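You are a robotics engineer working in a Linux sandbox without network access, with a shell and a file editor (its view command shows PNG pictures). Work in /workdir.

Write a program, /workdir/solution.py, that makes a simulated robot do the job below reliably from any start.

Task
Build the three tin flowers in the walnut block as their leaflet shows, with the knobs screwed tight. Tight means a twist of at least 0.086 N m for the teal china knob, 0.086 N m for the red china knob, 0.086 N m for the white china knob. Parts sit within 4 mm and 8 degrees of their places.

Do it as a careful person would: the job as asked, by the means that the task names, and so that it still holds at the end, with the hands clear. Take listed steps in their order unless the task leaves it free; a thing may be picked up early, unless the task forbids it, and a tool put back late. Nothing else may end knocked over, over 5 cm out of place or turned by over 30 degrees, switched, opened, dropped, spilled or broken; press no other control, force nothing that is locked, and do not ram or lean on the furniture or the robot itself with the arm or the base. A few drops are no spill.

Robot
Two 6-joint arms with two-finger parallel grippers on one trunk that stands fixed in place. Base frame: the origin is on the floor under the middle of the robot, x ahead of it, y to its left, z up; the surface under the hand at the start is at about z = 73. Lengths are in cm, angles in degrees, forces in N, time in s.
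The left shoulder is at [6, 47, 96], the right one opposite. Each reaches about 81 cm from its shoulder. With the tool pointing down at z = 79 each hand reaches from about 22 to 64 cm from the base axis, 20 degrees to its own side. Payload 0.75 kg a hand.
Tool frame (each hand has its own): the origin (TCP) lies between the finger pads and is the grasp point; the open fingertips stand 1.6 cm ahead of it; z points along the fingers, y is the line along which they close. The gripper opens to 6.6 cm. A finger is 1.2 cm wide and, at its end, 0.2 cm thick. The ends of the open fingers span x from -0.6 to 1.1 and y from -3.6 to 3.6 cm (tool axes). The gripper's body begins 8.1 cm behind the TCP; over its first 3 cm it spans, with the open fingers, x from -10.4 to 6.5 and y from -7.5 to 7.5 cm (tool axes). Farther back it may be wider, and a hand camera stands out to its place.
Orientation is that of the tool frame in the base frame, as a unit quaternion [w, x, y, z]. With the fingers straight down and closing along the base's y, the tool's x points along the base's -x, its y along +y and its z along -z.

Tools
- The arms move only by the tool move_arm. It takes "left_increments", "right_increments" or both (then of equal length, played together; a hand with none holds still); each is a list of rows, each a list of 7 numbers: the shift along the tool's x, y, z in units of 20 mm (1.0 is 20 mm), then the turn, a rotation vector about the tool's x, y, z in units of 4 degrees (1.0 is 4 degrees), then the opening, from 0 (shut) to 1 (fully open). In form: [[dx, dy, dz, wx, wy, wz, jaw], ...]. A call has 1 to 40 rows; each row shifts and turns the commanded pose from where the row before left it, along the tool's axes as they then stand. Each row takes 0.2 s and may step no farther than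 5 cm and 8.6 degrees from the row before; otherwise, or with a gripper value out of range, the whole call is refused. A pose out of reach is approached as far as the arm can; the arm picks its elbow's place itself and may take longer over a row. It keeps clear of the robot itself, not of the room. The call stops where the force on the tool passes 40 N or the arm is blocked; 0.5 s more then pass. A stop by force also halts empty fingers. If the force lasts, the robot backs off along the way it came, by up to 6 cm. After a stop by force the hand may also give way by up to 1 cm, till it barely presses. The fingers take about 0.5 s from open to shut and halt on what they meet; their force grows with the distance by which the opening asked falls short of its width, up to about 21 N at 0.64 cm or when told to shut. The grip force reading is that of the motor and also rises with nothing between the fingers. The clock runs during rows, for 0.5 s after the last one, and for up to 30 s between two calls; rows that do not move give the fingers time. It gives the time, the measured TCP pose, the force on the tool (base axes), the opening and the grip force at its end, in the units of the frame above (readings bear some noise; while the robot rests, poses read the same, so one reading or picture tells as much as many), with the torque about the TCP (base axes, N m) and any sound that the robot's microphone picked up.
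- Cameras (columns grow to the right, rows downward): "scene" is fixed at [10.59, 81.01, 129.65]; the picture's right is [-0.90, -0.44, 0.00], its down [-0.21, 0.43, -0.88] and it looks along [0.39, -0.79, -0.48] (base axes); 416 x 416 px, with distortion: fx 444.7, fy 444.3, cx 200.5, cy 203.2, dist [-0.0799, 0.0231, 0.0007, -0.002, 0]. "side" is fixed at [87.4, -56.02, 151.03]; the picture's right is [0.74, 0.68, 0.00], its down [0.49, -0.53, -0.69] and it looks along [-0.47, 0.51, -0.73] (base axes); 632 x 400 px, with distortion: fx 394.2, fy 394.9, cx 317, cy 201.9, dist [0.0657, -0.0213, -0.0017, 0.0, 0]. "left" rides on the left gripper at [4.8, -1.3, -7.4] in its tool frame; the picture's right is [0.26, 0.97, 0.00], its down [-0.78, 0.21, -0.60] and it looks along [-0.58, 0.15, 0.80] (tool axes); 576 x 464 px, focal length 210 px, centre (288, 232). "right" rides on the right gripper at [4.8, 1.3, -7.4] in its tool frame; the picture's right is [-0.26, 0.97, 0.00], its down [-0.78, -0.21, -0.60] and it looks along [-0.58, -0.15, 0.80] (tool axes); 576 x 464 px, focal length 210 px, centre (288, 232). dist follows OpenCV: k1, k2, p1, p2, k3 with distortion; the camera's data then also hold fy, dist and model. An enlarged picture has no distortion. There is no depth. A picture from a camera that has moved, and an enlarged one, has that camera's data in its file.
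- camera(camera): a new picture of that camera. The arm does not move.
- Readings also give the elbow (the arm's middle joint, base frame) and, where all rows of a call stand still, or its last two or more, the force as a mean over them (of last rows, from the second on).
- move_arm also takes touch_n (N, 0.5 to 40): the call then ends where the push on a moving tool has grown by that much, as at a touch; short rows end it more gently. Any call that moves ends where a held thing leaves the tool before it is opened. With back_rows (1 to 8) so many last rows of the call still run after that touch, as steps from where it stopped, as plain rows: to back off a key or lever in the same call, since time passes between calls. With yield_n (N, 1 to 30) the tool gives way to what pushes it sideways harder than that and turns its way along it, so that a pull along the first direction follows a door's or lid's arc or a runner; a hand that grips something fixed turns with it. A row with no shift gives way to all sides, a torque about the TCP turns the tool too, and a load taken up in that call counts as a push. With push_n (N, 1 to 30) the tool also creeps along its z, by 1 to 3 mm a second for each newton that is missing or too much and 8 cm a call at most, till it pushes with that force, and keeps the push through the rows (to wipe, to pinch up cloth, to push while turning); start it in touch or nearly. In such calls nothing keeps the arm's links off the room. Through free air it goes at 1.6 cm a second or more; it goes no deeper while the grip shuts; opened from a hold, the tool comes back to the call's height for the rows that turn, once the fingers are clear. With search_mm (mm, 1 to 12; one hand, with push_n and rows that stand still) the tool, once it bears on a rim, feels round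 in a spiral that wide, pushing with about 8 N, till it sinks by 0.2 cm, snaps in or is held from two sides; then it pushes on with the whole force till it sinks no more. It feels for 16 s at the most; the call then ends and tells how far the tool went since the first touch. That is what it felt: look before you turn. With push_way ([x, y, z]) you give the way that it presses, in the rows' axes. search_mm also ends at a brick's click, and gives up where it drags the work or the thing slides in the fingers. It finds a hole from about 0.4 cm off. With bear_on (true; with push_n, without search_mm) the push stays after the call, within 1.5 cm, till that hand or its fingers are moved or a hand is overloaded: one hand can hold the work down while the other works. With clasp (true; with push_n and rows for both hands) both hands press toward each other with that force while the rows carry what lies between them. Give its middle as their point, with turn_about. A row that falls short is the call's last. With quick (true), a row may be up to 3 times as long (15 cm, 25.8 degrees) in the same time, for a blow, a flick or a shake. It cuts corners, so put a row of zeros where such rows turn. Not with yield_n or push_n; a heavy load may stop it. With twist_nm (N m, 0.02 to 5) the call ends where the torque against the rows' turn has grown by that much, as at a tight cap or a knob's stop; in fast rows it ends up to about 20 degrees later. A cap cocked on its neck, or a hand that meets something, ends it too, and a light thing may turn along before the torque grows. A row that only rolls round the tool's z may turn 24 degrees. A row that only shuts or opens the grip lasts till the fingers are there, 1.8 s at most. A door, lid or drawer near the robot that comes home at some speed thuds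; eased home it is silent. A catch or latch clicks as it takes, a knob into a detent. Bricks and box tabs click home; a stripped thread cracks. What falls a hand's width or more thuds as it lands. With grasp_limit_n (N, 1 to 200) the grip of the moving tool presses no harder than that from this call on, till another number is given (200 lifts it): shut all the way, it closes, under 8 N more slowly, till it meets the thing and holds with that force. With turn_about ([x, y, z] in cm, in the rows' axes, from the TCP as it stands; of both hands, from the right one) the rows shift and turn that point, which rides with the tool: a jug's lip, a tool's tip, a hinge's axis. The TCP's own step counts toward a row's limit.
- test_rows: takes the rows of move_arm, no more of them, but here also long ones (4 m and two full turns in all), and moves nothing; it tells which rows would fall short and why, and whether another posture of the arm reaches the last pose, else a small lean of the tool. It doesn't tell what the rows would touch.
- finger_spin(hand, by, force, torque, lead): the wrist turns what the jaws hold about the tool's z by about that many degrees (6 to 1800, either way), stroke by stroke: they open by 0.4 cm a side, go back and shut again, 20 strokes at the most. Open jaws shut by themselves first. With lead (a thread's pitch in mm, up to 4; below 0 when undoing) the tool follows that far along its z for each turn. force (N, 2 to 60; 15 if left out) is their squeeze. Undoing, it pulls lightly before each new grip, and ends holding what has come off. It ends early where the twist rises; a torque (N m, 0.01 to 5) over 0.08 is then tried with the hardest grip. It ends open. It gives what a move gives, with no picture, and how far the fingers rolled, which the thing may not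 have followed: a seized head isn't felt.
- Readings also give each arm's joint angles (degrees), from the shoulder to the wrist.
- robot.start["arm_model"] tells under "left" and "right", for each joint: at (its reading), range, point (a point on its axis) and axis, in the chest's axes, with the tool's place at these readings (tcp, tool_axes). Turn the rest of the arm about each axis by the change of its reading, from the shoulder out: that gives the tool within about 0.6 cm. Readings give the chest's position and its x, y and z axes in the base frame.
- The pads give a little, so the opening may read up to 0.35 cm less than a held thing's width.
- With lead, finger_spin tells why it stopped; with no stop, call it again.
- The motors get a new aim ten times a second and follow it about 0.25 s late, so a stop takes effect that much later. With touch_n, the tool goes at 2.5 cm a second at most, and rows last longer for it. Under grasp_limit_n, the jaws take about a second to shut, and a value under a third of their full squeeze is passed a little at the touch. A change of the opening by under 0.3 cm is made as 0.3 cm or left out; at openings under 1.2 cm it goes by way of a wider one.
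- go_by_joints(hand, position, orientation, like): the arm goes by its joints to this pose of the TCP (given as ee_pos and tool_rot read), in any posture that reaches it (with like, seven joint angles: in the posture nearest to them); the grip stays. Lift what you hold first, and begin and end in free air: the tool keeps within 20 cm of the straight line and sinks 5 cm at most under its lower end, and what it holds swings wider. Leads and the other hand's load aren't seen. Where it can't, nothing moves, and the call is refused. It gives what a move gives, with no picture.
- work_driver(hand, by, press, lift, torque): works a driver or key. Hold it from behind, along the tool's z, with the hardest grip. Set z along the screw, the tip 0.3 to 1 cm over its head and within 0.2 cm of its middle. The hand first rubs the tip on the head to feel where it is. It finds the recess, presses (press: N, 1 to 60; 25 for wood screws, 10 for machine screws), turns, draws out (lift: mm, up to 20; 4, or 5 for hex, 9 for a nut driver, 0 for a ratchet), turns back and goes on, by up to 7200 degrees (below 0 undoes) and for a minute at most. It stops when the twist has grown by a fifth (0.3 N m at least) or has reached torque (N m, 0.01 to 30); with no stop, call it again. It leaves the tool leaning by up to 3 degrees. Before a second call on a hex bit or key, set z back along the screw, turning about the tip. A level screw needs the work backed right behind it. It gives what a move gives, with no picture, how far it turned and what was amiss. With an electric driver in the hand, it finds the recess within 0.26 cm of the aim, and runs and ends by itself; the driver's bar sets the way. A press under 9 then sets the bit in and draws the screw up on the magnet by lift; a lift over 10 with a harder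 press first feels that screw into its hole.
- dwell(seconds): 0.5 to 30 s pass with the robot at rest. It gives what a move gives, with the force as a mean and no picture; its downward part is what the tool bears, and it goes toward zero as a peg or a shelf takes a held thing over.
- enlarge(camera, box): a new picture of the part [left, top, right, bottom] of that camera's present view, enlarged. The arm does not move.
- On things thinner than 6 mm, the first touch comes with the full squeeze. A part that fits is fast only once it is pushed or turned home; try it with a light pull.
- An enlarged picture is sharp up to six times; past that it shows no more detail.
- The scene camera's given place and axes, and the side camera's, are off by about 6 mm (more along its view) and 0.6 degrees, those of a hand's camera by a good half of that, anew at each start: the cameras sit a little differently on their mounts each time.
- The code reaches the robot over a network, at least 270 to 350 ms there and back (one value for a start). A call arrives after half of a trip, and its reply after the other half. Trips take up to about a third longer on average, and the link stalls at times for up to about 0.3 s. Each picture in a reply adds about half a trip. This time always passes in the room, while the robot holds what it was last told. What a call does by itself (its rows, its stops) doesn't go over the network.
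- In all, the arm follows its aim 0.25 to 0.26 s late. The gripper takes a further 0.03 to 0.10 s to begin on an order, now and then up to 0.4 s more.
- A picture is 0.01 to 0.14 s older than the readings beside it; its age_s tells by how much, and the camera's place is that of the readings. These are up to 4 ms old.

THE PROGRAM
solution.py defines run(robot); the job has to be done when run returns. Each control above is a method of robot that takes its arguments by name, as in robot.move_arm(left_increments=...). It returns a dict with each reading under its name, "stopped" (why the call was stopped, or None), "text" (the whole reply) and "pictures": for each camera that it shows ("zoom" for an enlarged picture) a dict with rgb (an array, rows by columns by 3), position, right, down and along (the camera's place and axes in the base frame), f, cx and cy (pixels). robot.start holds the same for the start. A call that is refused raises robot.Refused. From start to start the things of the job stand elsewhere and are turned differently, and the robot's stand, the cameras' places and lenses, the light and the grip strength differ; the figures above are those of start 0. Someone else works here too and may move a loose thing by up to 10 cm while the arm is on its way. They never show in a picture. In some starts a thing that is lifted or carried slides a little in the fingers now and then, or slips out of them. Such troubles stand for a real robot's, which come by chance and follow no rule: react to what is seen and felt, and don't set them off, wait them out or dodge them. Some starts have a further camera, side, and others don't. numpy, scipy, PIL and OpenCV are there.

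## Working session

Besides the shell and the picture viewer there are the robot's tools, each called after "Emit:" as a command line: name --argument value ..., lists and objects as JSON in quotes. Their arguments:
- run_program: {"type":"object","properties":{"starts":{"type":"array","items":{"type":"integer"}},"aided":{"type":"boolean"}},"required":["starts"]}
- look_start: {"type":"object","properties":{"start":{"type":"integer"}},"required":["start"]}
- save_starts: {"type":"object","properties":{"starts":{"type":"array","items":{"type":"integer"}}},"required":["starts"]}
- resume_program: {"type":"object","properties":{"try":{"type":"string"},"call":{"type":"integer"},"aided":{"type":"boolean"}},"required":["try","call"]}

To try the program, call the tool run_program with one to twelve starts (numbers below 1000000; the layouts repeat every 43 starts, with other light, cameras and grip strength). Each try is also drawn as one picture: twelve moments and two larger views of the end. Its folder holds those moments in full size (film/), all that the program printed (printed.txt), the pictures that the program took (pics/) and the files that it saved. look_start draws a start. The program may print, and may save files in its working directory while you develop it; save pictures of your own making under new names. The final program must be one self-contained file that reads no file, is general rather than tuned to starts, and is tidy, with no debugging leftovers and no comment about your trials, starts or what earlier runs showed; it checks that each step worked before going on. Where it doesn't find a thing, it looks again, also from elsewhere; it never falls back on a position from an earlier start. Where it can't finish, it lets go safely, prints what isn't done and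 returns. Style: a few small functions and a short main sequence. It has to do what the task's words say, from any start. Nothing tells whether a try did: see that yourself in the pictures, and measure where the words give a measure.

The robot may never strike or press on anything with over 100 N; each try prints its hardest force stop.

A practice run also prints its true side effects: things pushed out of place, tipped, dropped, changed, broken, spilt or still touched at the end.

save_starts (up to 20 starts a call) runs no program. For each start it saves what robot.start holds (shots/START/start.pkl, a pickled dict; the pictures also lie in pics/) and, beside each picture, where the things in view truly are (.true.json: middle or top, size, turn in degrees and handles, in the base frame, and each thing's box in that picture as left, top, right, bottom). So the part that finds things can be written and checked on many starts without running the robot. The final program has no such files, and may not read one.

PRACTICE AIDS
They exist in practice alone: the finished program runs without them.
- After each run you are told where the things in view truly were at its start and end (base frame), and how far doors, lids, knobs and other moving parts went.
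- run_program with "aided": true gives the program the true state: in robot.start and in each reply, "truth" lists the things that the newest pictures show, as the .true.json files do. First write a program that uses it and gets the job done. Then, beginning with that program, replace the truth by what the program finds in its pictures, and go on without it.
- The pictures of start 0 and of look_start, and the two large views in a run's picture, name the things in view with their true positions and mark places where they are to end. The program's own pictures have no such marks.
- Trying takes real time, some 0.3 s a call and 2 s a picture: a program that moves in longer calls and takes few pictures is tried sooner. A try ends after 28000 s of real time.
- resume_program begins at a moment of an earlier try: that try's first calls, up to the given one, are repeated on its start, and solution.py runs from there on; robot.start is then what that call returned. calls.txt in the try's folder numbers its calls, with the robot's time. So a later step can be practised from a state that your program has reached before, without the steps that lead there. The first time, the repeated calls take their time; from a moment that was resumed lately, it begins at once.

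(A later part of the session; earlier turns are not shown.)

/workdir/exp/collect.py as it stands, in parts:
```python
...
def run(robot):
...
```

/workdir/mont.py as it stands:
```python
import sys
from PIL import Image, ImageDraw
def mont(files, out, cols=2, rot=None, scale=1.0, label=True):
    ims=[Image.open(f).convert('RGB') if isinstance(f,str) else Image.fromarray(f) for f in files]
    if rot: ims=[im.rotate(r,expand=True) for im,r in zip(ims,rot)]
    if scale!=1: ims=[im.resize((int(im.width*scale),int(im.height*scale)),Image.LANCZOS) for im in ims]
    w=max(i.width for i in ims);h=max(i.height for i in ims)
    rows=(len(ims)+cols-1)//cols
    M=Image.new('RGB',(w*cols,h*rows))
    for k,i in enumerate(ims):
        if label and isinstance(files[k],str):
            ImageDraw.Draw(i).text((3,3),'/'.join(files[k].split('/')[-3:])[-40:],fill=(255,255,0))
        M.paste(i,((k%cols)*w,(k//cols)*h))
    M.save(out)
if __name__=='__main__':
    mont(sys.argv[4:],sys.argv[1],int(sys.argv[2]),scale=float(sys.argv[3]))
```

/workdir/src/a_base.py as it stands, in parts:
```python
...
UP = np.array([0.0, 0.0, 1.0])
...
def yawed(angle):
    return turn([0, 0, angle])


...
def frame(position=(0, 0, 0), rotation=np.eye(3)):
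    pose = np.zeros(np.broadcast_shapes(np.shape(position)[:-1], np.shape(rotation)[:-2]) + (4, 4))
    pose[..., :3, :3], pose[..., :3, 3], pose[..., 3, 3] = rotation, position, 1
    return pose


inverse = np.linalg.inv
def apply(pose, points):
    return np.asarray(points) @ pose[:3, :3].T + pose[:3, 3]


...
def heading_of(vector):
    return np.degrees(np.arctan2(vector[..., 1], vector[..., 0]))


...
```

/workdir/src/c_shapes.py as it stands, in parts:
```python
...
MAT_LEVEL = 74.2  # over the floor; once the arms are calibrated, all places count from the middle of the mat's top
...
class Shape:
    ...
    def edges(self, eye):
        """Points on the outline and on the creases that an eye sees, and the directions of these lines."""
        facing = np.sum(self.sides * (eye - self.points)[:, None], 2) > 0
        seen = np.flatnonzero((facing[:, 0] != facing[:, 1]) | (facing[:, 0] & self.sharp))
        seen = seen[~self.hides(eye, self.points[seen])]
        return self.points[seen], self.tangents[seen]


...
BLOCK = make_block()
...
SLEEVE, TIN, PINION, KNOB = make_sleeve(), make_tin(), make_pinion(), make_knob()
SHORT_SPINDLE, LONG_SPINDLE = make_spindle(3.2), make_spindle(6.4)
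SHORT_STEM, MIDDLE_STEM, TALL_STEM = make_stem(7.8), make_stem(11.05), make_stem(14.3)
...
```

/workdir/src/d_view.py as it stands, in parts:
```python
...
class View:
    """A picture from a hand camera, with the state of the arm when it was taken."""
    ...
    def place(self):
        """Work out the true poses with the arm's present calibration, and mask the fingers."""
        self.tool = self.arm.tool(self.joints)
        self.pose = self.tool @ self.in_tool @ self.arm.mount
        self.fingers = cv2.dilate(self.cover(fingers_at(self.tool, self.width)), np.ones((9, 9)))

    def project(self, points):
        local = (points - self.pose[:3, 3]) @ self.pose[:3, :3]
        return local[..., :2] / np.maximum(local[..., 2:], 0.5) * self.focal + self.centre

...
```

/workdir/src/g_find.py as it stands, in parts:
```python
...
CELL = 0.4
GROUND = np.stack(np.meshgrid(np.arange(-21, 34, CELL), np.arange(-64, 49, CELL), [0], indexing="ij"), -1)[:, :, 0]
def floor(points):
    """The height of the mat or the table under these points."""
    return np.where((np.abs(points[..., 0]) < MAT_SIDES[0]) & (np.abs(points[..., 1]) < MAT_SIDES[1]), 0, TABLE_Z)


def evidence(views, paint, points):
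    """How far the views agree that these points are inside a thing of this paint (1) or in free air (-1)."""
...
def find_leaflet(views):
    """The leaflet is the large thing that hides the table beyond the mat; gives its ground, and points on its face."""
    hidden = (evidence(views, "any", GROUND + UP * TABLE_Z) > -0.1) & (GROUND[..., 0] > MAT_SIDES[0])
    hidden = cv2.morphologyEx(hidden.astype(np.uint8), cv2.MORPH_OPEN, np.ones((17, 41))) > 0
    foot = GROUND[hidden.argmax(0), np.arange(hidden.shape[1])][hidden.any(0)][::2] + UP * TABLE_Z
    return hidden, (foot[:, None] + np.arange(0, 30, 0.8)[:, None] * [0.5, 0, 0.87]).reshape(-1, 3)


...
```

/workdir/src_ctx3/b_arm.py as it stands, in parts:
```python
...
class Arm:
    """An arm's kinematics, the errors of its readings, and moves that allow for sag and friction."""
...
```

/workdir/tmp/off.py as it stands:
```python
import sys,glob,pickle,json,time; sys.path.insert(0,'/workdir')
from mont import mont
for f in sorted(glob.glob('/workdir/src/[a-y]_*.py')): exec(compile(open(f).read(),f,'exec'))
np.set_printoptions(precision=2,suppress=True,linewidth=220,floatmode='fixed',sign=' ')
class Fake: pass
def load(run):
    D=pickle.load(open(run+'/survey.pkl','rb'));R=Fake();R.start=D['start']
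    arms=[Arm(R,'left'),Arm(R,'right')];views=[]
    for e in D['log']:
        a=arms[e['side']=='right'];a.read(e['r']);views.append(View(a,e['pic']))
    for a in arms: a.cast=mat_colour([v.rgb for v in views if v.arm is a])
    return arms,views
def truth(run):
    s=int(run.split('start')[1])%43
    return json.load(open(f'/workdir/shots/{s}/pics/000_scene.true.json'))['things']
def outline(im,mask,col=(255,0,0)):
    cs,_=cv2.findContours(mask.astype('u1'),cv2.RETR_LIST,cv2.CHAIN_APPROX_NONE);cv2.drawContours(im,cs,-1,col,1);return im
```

Emit:
run_program --starts '[0,1,4,6,7,8,9,12,15,20]'

```text
start 0: the program ran to its end; ended at 201 s after 153 calls; force stops 0; side effects: none; picture: runs/022_start0/film.png
truly, at the start (base frame, cm): walnut block middle [47.5, 0.0, 76.1], turned -90.0 degrees; middle stem middle [56.0, 31.0, 79.7], turned -90.0 degrees; leaf sleeve middle [29.2, 24.6, 75.3], turned -87.0 degrees; short green spindle middle [59.1, 41.7, 73.9], turned 1.0 degrees; copper tart tin middle [49.8, -33.7, 74.8], turned -9.0 degrees; dark pinion middle [54.2, -40.5, 73.6], turned 173.0 degrees; tall stem middle [56.0, 24.5, 81.3], turned -90.0 degrees; leaf sleeve middle [52.4, 36.4, 75.3], turned 50.0 degrees; long green spindle middle [64.0, 29.3, 73.9], turned 91.0 degrees; silver tart tin middle [41.6, -23.6, 74.8], turned 162.0 degrees; dark pinion middle [41.0, -36.0, 74.8], turned -178.0 degrees; short stem middle [56.0, 18.0, 78.1], turned -90.0 degrees; leaf sleeve middle [38.8, 30.4, 75.3], turned 129.0 degrees; brass tart tin middle [61.2, -27.0, 74.5], turned -75.0 degrees; dark pinion middle [59.8, -13.3, 74.8], turned -109.0 degrees; teal china knob middle [36.1, -16.9, 75.3], turned -12.0 degrees
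truly, at the end (base frame, cm): walnut block middle [47.5, 0.0, 76.1], turned -90.0 degrees; middle stem middle [56.0, 31.0, 79.7], turned -90.0 degrees; leaf sleeve middle [29.2, 24.6, 75.3], turned -87.0 degrees; short green spindle middle [59.1, 41.7, 73.9], turned 1.0 degrees; copper tart tin middle [49.8, -33.7, 74.8], turned -9.0 degrees; dark pinion middle [54.2, -40.5, 73.6], turned 173.0 degrees; tall stem middle [56.0, 24.5, 81.3], turned -90.0 degrees; leaf sleeve middle [52.4, 36.4, 75.3], turned 50.0 degrees; long green spindle middle [64.0, 29.3, 73.9], turned 91.0 degrees; silver tart tin middle [41.6, -23.6, 74.8], turned 162.0 degrees; dark pinion middle [41.0, -36.0, 74.8], turned -178.0 degrees; short stem middle [56.0, 18.0, 78.1], turned -90.0 degrees; leaf sleeve middle [38.8, 30.4, 75.3], turned 129.0 degrees; brass tart tin middle [61.2, -27.0, 74.5], turned -75.0 degrees; dark pinion middle [59.8, -13.3, 74.8], turned -109.0 degrees; teal china knob middle [36.1, -16.9, 75.3], turned -12.0 degrees
25

start 1: the program ran to its end; ended at 223 s after 155 calls; force stops 0; side effects: none; picture: runs/022_start1/film.png
truly, at the start (base frame, cm): walnut block middle [42.9, -1.1, 76.1], turned 129.0 degrees; middle stem middle [56.0, 31.0, 79.7], turned -90.0 degrees; leaf sleeve middle [42.0, 33.4, 75.3], turned 127.0 degrees; short green spindle middle [32.4, 35.0, 75.8], turned 13.0 degrees; copper tart tin middle [55.0, -16.5, 74.8], turned -90.0 degrees; dark pinion middle [44.9, -20.0, 74.8], turned 80.0 degrees; tall stem middle [56.0, 24.5, 81.3], turned -90.0 degrees; leaf sleeve middle [52.1, 15.4, 75.3], turned 110.0 degrees; long green spindle middle [60.2, 15.7, 77.4], turned 29.0 degrees; silver tart tin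 middle [39.9, -43.0, 73.6], turned -108.0 degrees; dark pinion middle [42.5, -25.7, 74.8], turned -95.0 degrees; short stem middle [56.0, 18.0, 78.1], turned -90.0 degrees; leaf sleeve middle [38.2, 25.7, 75.3], turned 163.0 degrees; brass tart tin middle [61.0, -37.0, 74.5], turned 114.0 degrees; dark pinion middle [50.6, -43.9, 73.6], turned -60.0 degrees; teal china knob middle [58.9, -23.8, 75.3], turned 159.0 degrees
truly, at the end (base frame, cm): walnut block middle [42.9, -1.1, 76.1], turned 129.0 degrees; middle stem middle [56.0, 31.0, 79.7], turned -90.0 degrees; leaf sleeve middle [42.0, 33.4, 75.3], turned 127.0 degrees; short green spindle middle [32.4, 35.0, 75.8], turned 13.0 degrees; copper tart tin middle [55.0, -16.5, 74.8], turned -90.0 degrees; dark pinion middle [44.9, -20.0, 74.8], turned 80.0 degrees; tall stem middle [56.0, 24.5, 81.3], turned -90.0 degrees; leaf sleeve middle [52.1, 15.4, 75.3], turned 110.0 degrees; long green spindle middle [60.2, 15.7, 77.4], turned 29.0 degrees; silver tart tin middle [39.9, -43.0, 73.6], turned -108.0 degrees; dark pinion middle [42.5, -25.7, 74.8], turned -95.0 degrees; short stem middle [56.0, 18.0, 78.1], turned -90.0 degrees; leaf sleeve middle [38.2, 25.7, 75.3], turned 163.0 degrees; brass tart tin middle [61.0, -37.0, 74.5], turned 114.0 degrees; dark pinion middle [50.6, -43.9, 73.6], turned -60.0 degrees; teal china knob middle [58.9, -23.8, 75.3], turned 159.0 degrees
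25

start 4: the program ran to its end; ended at 216 s after 156 calls; force stops 0; side effects: none; picture: runs/022_start4/film.png
truly, at the start (base frame, cm): walnut block middle [42.5, 0.0, 76.1], turned -90.0 degrees; middle stem middle [51.0, 31.0, 79.7], turned -90.0 degrees; leaf sleeve middle [50.1, 38.5, 74.1], turned -172.0 degrees; short green spindle middle [35.5, 1.5, 75.8], turned 113.0 degrees; copper tart tin middle [52.3, -12.0, 74.8], turned -175.0 degrees; dark pinion middle [56.3, -29.9, 74.3], turned -150.0 degrees; tall stem middle [51.0, 24.5, 81.3], turned -90.0 degrees; leaf sleeve middle [27.1, 8.4, 75.3], turned -76.0 degrees; long green spindle middle [52.5, 14.2, 77.4], turned -62.0 degrees; silver tart tin middle [45.6, -20.6, 74.8], turned -64.0 degrees; dark pinion middle [44.0, -34.3, 74.8], turned 31.0 degrees; short stem middle [51.0, 18.0, 78.1], turned -90.0 degrees; leaf sleeve middle [30.7, 29.3, 75.3], turned 144.0 degrees; brass tart tin middle [35.9, -29.6, 74.8], turned -105.0 degrees; dark pinion middle [52.2, -1.7, 74.8], turned 122.0 degrees; teal china knob middle [31.6, -11.9, 75.3], turned 77.0 degrees
truly, at the end (base frame, cm): walnut block middle [42.5, 0.0, 76.1], turned -90.0 degrees; middle stem middle [51.0, 31.0, 79.7], turned -90.0 degrees; leaf sleeve middle [50.1, 38.5, 74.1], turned -172.0 degrees; short green spindle middle [35.5, 1.5, 75.8], turned 113.0 degrees; copper tart tin middle [52.3, -12.0, 74.8], turned -175.0 degrees; dark pinion middle [56.3, -29.9, 74.3], turned -150.0 degrees; tall stem middle [51.0, 24.5, 81.3], turned -90.0 degrees; leaf sleeve middle [27.1, 8.4, 75.3], turned -76.0 degrees; long green spindle middle [52.5, 14.2, 77.4], turned -62.0 degrees; silver tart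 tin middle [45.6, -20.6, 74.8], turned -64.0 degrees; dark pinion middle [44.0, -34.3, 74.8], turned 31.0 degrees; short stem middle [51.0, 18.0, 78.1], turned -90.0 degrees; leaf sleeve middle [30.7, 29.3, 75.3], turned 144.0 degrees; brass tart tin middle [35.9, -29.6, 74.8], turned -105.0 degrees; dark pinion middle [52.2, -1.7, 74.8], turned 122.0 degrees; teal china knob middle [31.6, -11.9, 75.3], turned 77.0 degrees
25

start 6: the program ran to its end; ended at 205 s after 153 calls; force stops 0; side effects: none; picture: runs/022_start6/film.png
truly, at the start (base frame, cm): walnut block middle [42.5, 0.0, 76.1], turned -90.0 degrees; middle stem middle [51.0, 31.0, 79.7], turned -90.0 degrees; leaf sleeve middle [26.2, 23.6, 75.3], turned -90.0 degrees; short green spindle middle [40.1, 14.2, 75.8], turned -1.0 degrees; copper tart tin middle [48.9, -43.3, 73.6], turned 9.0 degrees; dark pinion middle [56.7, -24.4, 74.2], turned 174.0 degrees; tall stem middle [51.0, 24.5, 81.3], turned -90.0 degrees; leaf sleeve middle [45.1, 32.7, 75.3], turned -75.0 degrees; long green spindle middle [51.3, 3.4, 77.4], turned -51.0 degrees; silver tart tin middle [37.6, -38.0, 74.4], turned 101.0 degrees; dark pinion middle [26.5, -7.2, 74.8], turned 117.0 degrees; short stem middle [51.0, 18.0, 78.1], turned -90.0 degrees; leaf sleeve middle [34.2, 11.1, 75.3], turned -57.0 degrees; brass tart tin middle [47.8, -34.9, 74.8], turned 6.0 degrees; dark pinion middle [25.7, -32.4, 74.8], turned -40.0 degrees; teal china knob middle [32.0, -24.6, 75.3], turned 154.0 degrees
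truly, at the end (base frame, cm): walnut block middle [42.5, 0.0, 76.1], turned -90.0 degrees; middle stem middle [51.0, 31.0, 79.7], turned -90.0 degrees; leaf sleeve middle [26.2, 23.6, 75.3], turned -90.0 degrees; short green spindle middle [40.1, 14.2, 75.8], turned -1.0 degrees; copper tart tin middle [48.9, -43.3, 73.6], turned 9.0 degrees; dark pinion middle [56.7, -24.4, 74.2], turned 174.0 degrees; tall stem middle [51.0, 24.5, 81.3], turned -90.0 degrees; leaf sleeve middle [45.1, 32.7, 75.3], turned -75.0 degrees; long green spindle middle [51.3, 3.4, 77.4], turned -51.0 degrees; silver tart tin middle [37.6, -38.0, 74.4], turned 101.0 degrees; dark pinion middle [26.5, -7.2, 74.8], turned 117.0 degrees; short stem middle [51.0, 18.0, 78.1], turned -90.0 degrees; leaf sleeve middle [34.2, 11.1, 75.3], turned -57.0 degrees; brass tart tin middle [47.8, -34.9, 74.8], turned 6.0 degrees; dark pinion middle [25.7, -32.4, 74.8], turned -40.0 degrees; teal china knob middle [32.0, -24.6, 75.3], turned 154.0 degrees
25

start 7: the program ran to its end; ended at 199 s after 149 calls; force stops 0; side effects: none; picture: runs/022_start7/film.png
truly, at the start (base frame, cm): walnut block middle [46.4, -16.4, 76.1], turned 7.0 degrees; middle stem middle [56.0, 21.0, 79.7], turned -90.0 degrees; leaf sleeve middle [38.0, 8.9, 75.3], turned -7.0 degrees; short green spindle middle [46.2, -7.1, 75.8], turned 123.0 degrees; copper tart tin middle [54.4, -29.0, 74.8], turned 25.0 degrees; dark pinion middle [41.6, -32.8, 74.8], turned -28.0 degrees; tall stem middle [56.0, 14.5, 81.3], turned -90.0 degrees; leaf sleeve middle [36.1, 19.9, 75.3], turned -13.0 degrees; long green spindle middle [43.1, 17.6, 77.4], turned 12.0 degrees; silver tart tin middle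 [32.0, -41.7, 74.8], turned -131.0 degrees; dark pinion middle [39.3, -40.4, 74.8], turned 147.0 degrees; short stem middle [56.0, 8.0, 78.1], turned -90.0 degrees; leaf sleeve middle [47.7, 28.9, 73.8], turned 174.0 degrees; brass tart tin middle [57.9, -39.7, 74.8], turned 158.0 degrees; dark pinion middle [48.5, -40.8, 74.8], turned 177.0 degrees; teal china knob middle [47.8, -29.6, 75.3], turned 177.0 degrees
truly, at the end (base frame, cm): walnut block middle [46.4, -16.4, 76.1], turned 7.0 degrees; middle stem middle [56.0, 21.0, 79.7], turned -90.0 degrees; leaf sleeve middle [38.0, 8.9, 75.3], turned -7.0 degrees; short green spindle middle [46.2, -7.1, 75.8], turned 123.0 degrees; copper tart tin middle [54.4, -29.0, 74.8], turned 25.0 degrees; dark pinion middle [41.6, -32.8, 74.8], turned -28.0 degrees; tall stem middle [56.0, 14.5, 81.3], turned -90.0 degrees; leaf sleeve middle [36.1, 19.9, 75.3], turned -13.0 degrees; long green spindle middle [43.1, 17.6, 77.4], turned 12.0 degrees; silver tart tin middle [32.0, -41.7, 74.8], turned -131.0 degrees; dark pinion middle [39.3, -40.4, 74.8], turned 147.0 degrees; short stem middle [56.0, 8.0, 78.1], turned -90.0 degrees; leaf sleeve middle [47.7, 28.9, 73.8], turned 174.0 degrees; brass tart tin middle [57.9, -39.7, 74.8], turned 158.0 degrees; dark pinion middle [48.5, -40.8, 74.8], turned 177.0 degrees; teal china knob middle [47.8, -29.6, 75.3], turned 177.0 degrees
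25

start 8: the program ran to its end; ended at 213 s after 153 calls; force stops 0; side effects: none; picture: runs/022_start8/film.png
truly, at the start (base frame, cm): walnut block middle [51.7, -10.3, 76.1], turned -91.0 degrees; middle stem middle [60.5, 20.6, 79.7], turned -91.0 degrees; leaf sleeve middle [47.1, 22.9, 75.3], turned 37.0 degrees; short green spindle middle [39.5, -2.2, 75.8], turned -3.0 degrees; copper tart tin middle [61.3, -29.5, 74.8], turned 95.0 degrees; dark pinion middle [45.0, -34.8, 74.8], turned -9.0 degrees; tall stem middle [60.5, 14.1, 81.3], turned -91.0 degrees; leaf sleeve middle [62.4, -6.7, 75.3], turned -58.0 degrees; long green spindle middle [34.3, 16.2, 77.4], turned 48.0 degrees; silver tart tin middle [51.5, -37.7, 74.8], turned 80.0 degrees; dark pinion middle [47.2, -46.4, 74.8], turned 107.0 degrees; short stem middle [60.4, 7.6, 78.1], turned -91.0 degrees; leaf sleeve middle [50.6, 7.3, 75.3], turned -16.0 degrees; brass tart tin middle [67.9, -48.0, 73.6], turned -171.0 degrees; dark pinion middle [58.6, -48.1, 74.3], turned 9.0 degrees; teal china knob middle [45.9, -48.7, 74.3], turned -174.0 degrees
truly, at the end (base frame, cm): walnut block middle [51.7, -10.3, 76.1], turned -91.0 degrees; middle stem middle [60.5, 20.6, 79.7], turned -91.0 degrees; leaf sleeve middle [47.1, 22.9, 75.3], turned 37.0 degrees; short green spindle middle [39.5, -2.2, 75.8], turned -3.0 degrees; copper tart tin middle [61.3, -29.5, 74.8], turned 95.0 degrees; dark pinion middle [45.0, -34.8, 74.8], turned -9.0 degrees; tall stem middle [60.5, 14.1, 81.3], turned -91.0 degrees; leaf sleeve middle [62.4, -6.7, 75.3], turned -58.0 degrees; long green spindle middle [34.3, 16.2, 77.4], turned 48.0 degrees; silver tart tin middle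 [51.5, -37.7, 74.8], turned 80.0 degrees; dark pinion middle [47.2, -46.4, 74.8], turned 107.0 degrees; short stem middle [60.4, 7.6, 78.1], turned -91.0 degrees; leaf sleeve middle [50.6, 7.3, 75.3], turned -16.0 degrees; brass tart tin middle [67.9, -48.0, 73.6], turned -171.0 degrees; dark pinion middle [58.6, -48.1, 74.3], turned 9.0 degrees; teal china knob middle [45.9, -48.7, 74.3], turned -174.0 degrees
25

start 9: the program ran to its end; ended at 202 s after 154 calls; force stops 0; side effects: none; picture: runs/022_start9/film.png
truly, at the start (base frame, cm): walnut block middle [47.5, 0.0, 76.1], turned -90.0 degrees; middle stem middle [56.0, 31.0, 79.7], turned -90.0 degrees; leaf sleeve middle [29.9, 10.5, 75.3], turned 70.0 degrees; short green spindle middle [67.7, 28.9, 73.9], turned -81.0 degrees; copper tart tin middle [30.8, -28.9, 74.8], turned 87.0 degrees; dark pinion middle [32.4, -0.6, 74.8], turned -58.0 degrees; tall stem middle [56.0, 24.5, 81.3], turned -90.0 degrees; leaf sleeve middle [47.7, 24.3, 75.3], turned 45.0 degrees; long green spindle middle [56.6, 6.7, 77.4], turned -75.0 degrees; silver tart tin middle [47.3, -40.8, 73.6], turned 34.0 degrees; dark pinion middle [63.4, -31.1, 73.6], turned 137.0 degrees; short stem middle [56.0, 18.0, 78.1], turned -90.0 degrees; leaf sleeve middle [41.3, 34.2, 75.3], turned -68.0 degrees; brass tart tin middle [40.6, -18.1, 74.8], turned 122.0 degrees; dark pinion middle [39.1, -8.9, 74.8], turned -83.0 degrees; teal china knob middle [55.5, -3.8, 75.3], turned 174.0 degrees
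truly, at the end (base frame, cm): walnut block middle [47.5, 0.0, 76.1], turned -90.0 degrees; middle stem middle [56.0, 31.0, 79.7], turned -90.0 degrees; leaf sleeve middle [29.9, 10.5, 75.3], turned 70.0 degrees; short green spindle middle [67.7, 28.9, 73.9], turned -81.0 degrees; copper tart tin middle [30.8, -28.9, 74.8], turned 87.0 degrees; dark pinion middle [32.4, -0.6, 74.8], turned -58.0 degrees; tall stem middle [56.0, 24.5, 81.3], turned -90.0 degrees; leaf sleeve middle [47.7, 24.3, 75.3], turned 45.0 degrees; long green spindle middle [56.6, 6.7, 77.4], turned -75.0 degrees; silver tart tin middle [47.3, -40.8, 73.6], turned 34.0 degrees; dark pinion middle [63.4, -31.1, 73.6], turned 137.0 degrees; short stem middle [56.0, 18.0, 78.1], turned -90.0 degrees; leaf sleeve middle [41.3, 34.2, 75.3], turned -68.0 degrees; brass tart tin middle [40.6, -18.1, 74.8], turned 122.0 degrees; dark pinion middle [39.1, -8.9, 74.8], turned -83.0 degrees; teal china knob middle [55.5, -3.8, 75.3], turned 174.0 degrees
25

start 12: the program ran to its end; ended at 204 s after 152 calls; force stops 0; side effects: none; picture: runs/022_start12/film.png
truly, at the start (base frame, cm): walnut block middle [42.5, -5.0, 76.1], turned -90.0 degrees; middle stem middle [51.0, 26.0, 79.7], turned -90.0 degrees; leaf sleeve middle [44.9, 27.7, 75.3], turned -82.0 degrees; short green spindle middle [54.0, 7.9, 75.8], turned -90.0 degrees; copper tart tin middle [46.6, -26.9, 74.8], turned -128.0 degrees; dark pinion middle [43.9, -19.4, 74.8], turned 177.0 degrees; tall stem middle [51.0, 19.5, 81.3], turned -90.0 degrees; leaf sleeve middle [36.1, 34.7, 73.8], turned 24.0 degrees; long green spindle middle [27.2, -1.9, 77.4], turned 106.0 degrees; silver tart tin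 middle [31.0, -14.7, 74.8], turned 177.0 degrees; dark pinion middle [28.6, -38.2, 74.8], turned 123.0 degrees; short stem middle [51.0, 13.0, 78.1], turned -90.0 degrees; leaf sleeve middle [28.2, 10.0, 75.3], turned -23.0 degrees; brass tart tin middle [39.0, -51.7, 73.6], turned 3.0 degrees; dark pinion middle [38.8, -24.0, 74.8], turned -165.0 degrees; teal china knob middle [34.7, -33.3, 75.3], turned 179.0 degrees
truly, at the end (base frame, cm): walnut block middle [42.5, -5.0, 76.1], turned -90.0 degrees; middle stem middle [51.0, 26.0, 79.7], turned -90.0 degrees; leaf sleeve middle [44.9, 27.7, 75.3], turned -82.0 degrees; short green spindle middle [54.0, 7.9, 75.8], turned -90.0 degrees; copper tart tin middle [46.6, -26.9, 74.8], turned -128.0 degrees; dark pinion middle [43.9, -19.4, 74.8], turned 177.0 degrees; tall stem middle [51.0, 19.5, 81.3], turned -90.0 degrees; leaf sleeve middle [36.1, 34.7, 73.8], turned 24.0 degrees; long green spindle middle [27.2, -1.9, 77.4], turned 106.0 degrees; silver tart tin middle [31.0, -14.7, 74.8], turned 177.0 degrees; dark pinion middle [28.6, -38.2, 74.8], turned 123.0 degrees; short stem middle [51.0, 13.0, 78.1], turned -90.0 degrees; leaf sleeve middle [28.2, 10.0, 75.3], turned -23.0 degrees; brass tart tin middle [39.0, -51.7, 73.6], turned 3.0 degrees; dark pinion middle [38.8, -24.0, 74.8], turned -165.0 degrees; teal china knob middle [34.7, -33.3, 75.3], turned 179.0 degrees
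25

start 15: the program ran to its end; ended at 210 s after 153 calls; force stops 0; side effects: none; picture: runs/022_start15/film.png
truly, at the start (base frame, cm): walnut block middle [52.5, -5.0, 76.1], turned -90.0 degrees; middle stem middle [61.0, 26.0, 79.7], turned -90.0 degrees; leaf sleeve middle [67.6, 18.7, 74.1], turned 178.0 degrees; short green spindle middle [39.3, 22.5, 75.8], turned -40.0 degrees; copper tart tin middle [50.8, -49.4, 73.6], turned -102.0 degrees; dark pinion middle [34.2, -10.4, 74.8], turned -22.0 degrees; tall stem middle [61.0, 19.5, 81.3], turned -90.0 degrees; leaf sleeve middle [35.8, 17.4, 75.3], turned -34.0 degrees; long green spindle middle [42.3, 6.4, 77.4], turned -168.0 degrees; silver tart tin middle [44.3, -24.2, 74.8], turned -80.0 degrees; dark pinion middle [40.6, -12.1, 74.8], turned -15.0 degrees; short stem middle [61.0, 13.0, 78.1], turned -90.0 degrees; leaf sleeve middle [55.7, 34.1, 74.1], turned -99.0 degrees; brass tart tin middle [44.1, -35.0, 74.8], turned 154.0 degrees; dark pinion middle [61.4, -12.6, 74.8], turned -160.0 degrees; teal china knob middle [62.3, -23.8, 75.3], turned 24.0 degrees
truly, at the end (base frame, cm): walnut block middle [52.5, -5.0, 76.1], turned -90.0 degrees; middle stem middle [61.0, 26.0, 79.7], turned -90.0 degrees; leaf sleeve middle [67.6, 18.7, 74.1], turned 178.0 degrees; short green spindle middle [39.3, 22.5, 75.8], turned -40.0 degrees; copper tart tin middle [50.8, -49.4, 73.6], turned -102.0 degrees; dark pinion middle [34.2, -10.4, 74.8], turned -22.0 degrees; tall stem middle [61.0, 19.5, 81.3], turned -90.0 degrees; leaf sleeve middle [35.8, 17.4, 75.3], turned -34.0 degrees; long green spindle middle [42.3, 6.4, 77.4], turned -168.0 degrees; silver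 tart tin middle [44.3, -24.2, 74.8], turned -80.0 degrees; dark pinion middle [40.6, -12.1, 74.8], turned -15.0 degrees; short stem middle [61.0, 13.0, 78.1], turned -90.0 degrees; leaf sleeve middle [55.7, 34.1, 74.1], turned -99.0 degrees; brass tart tin middle [44.1, -35.0, 74.8], turned 154.0 degrees; dark pinion middle [61.4, -12.6, 74.8], turned -160.0 degrees; teal china knob middle [62.3, -23.8, 75.3], turned 24.0 degrees
25

start 20: the program ran to its end; ended at 214 s after 154 calls; force stops 0; side effects: none; picture: runs/022_start20/film.png
truly, at the start (base frame, cm): walnut block middle [48.9, -9.4, 76.1], turned 159.0 degrees; middle stem middle [56.0, 26.0, 79.7], turned -90.0 degrees; leaf sleeve middle [37.9, 33.6, 74.2], turned 78.0 degrees; short green spindle middle [31.2, 2.0, 75.8], turned -3.0 degrees; copper tart tin middle [34.8, -22.2, 74.8], turned 19.0 degrees; dark pinion middle [50.8, -30.9, 74.8], turned 133.0 degrees; tall stem middle [56.0, 19.5, 81.3], turned -90.0 degrees; leaf sleeve middle [43.1, 15.7, 75.3], turned 87.0 degrees; long green spindle middle [60.4, 19.9, 77.4], turned -14.0 degrees; silver tart tin middle [49.3, -47.2, 73.6], turned 34.0 degrees; dark pinion middle [41.5, -42.6, 74.4], turned 58.0 degrees; short stem middle [56.0, 13.0, 78.1], turned -90.0 degrees; leaf sleeve middle [39.4, 7.4, 75.3], turned 178.0 degrees; brass tart tin middle [60.6, -46.3, 73.6], turned -88.0 degrees; dark pinion middle [57.0, -32.5, 74.8], turned 22.0 degrees; teal china knob middle [43.0, -27.8, 75.3], turned -55.0 degrees
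truly, at the end (base frame, cm): walnut block middle [48.9, -9.4, 76.1], turned 159.0 degrees; middle stem middle [56.0, 26.0, 79.7], turned -90.0 degrees; leaf sleeve middle [37.9, 33.6, 74.2], turned 78.0 degrees; short green spindle middle [31.2, 2.0, 75.8], turned -3.0 degrees; copper tart tin middle [34.8, -22.2, 74.8], turned 19.0 degrees; dark pinion middle [50.8, -30.9, 74.8], turned 133.0 degrees; tall stem middle [56.0, 19.5, 81.3], turned -90.0 degrees; leaf sleeve middle [43.1, 15.7, 75.3], turned 87.0 degrees; long green spindle middle [60.4, 19.9, 77.4], turned -14.0 degrees; silver tart tin middle [49.3, -47.2, 73.6], turned 34.0 degrees; dark pinion middle [41.5, -42.6, 74.4], turned 58.0 degrees; short stem middle [56.0, 13.0, 78.1], turned -90.0 degrees; leaf sleeve middle [39.4, 7.4, 75.3], turned 178.0 degrees; brass tart tin middle [60.6, -46.3, 73.6], turned -88.0 degrees; dark pinion middle [57.0, -32.5, 74.8], turned 22.0 degrees; teal china knob middle [43.0, -27.8, 75.3], turned -55.0 degrees
25
```

```bash
cd /workdir/tmp && cat > dat.py <<'E'
from off import *
SH={'walnut block':BLOCK,'middle stem':MIDDLE_STEM,'tall stem':TALL_STEM,'short stem':SHORT_STEM,'leaf sleeve':SLEEVE,'short green spindle':SHORT_SPINDLE,'long green spindle':LONG_SPINDLE,'copper tart tin':TIN,'silver tart tin':TIN,'brass tart tin':TIN,'dark pinion':PINION,'teal china knob':KNOB}
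NM={v:k for k,v in dict(block=BLOCK,sleeve=SLEEVE,shortsp=SHORT_SPINDLE,longsp=LONG_SPINDLE,tin=TIN,pinion=PINION,knob=KNOB,stem1=SHORT_STEM,stem2=MIDDLE_STEM,stem3=TALL_STEM).items()}
def mtruth(s):
    T=json.load(open(f'/workdir/shots/{s%43}/pics/000_scene.true.json'))['things'];t=[t for t in T if t['name']=='tall stem'][0]
    G=frame([12,24.5,0])@inverse(frame([*t['centre'][:2],MAT_LEVEL],yawed(t['yaw']+90)))
    for t in T: t['c']=apply(G,t['centre']);t['y']=t['yaw']+heading_of(G[:3,0])
    return T
def data(run):
    D=pickle.load(open(f'/workdir/runs/{run}/data.pkl','rb'));arms=[]
    for d in D['arms']: a=Arm.__new__(Arm);a.__dict__.update(d);arms.append(a)
    def mk(d):
        v=View.__new__(View);v.__dict__.update(d);v.rgb=cv2.imdecode(d['png'],1);v.arm=arms[d['side']=='right'];del v.png;v.place();return v
    return arms,[mk(d) for d in D['wide']],[mk(d) for d in D['close']],D,mtruth(int(run.split('start')[1]))
def draw(v,items,text='',gain=1.2):
    im=np.clip(v.rgb*float(gain),0,255).astype('u1')
    for shape,pose,col in items:
        p=v.project(apply(pose,shape.edges(apply(inverse(pose),v.pose[:3,3]))[0]))
        for x,y in p: cv2.circle(im,(int(round(x*16)),int(round(y*16))),16,col,-1,cv2.LINE_AA,4)
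    cv2.putText(im,text,(5,20),0,.7,(255,255,0),2);return im
E
cat > s8.py <<'E'
from dat import *
ims=[]
for run in('022_start8','022_start20'):
    arms,W,C,D,T=data(run);e=evidence(W,'any',GROUND+UP*(floor(GROUND)[...,None]+.7));im=cv2.cvtColor(((e+1)*127).astype('u1'),cv2.COLOR_GRAY2RGB);h,f=find_leaflet(W);im[h,0]=90;im=cv2.resize(im,None,fx=3,fy=3)
    for i,s in enumerate(D['spots']): p=((s[:2]-GROUND[0,0,:2])/CELL*3+1).astype(int)[::-1];cv2.circle(im,p,4,(255,0,0),1);cv2.putText(im,str(i),p+[6,0],0,.5,(255,255,0),1)
    ims.append(im[:,:])
mont(ims,'a.png',2);mont([v.rgb for v in C[::2]][:36],'b.png',9,scale=.33)
E
rm -f a.png b.png; python3 s8.py
```

```text
(no output)
```

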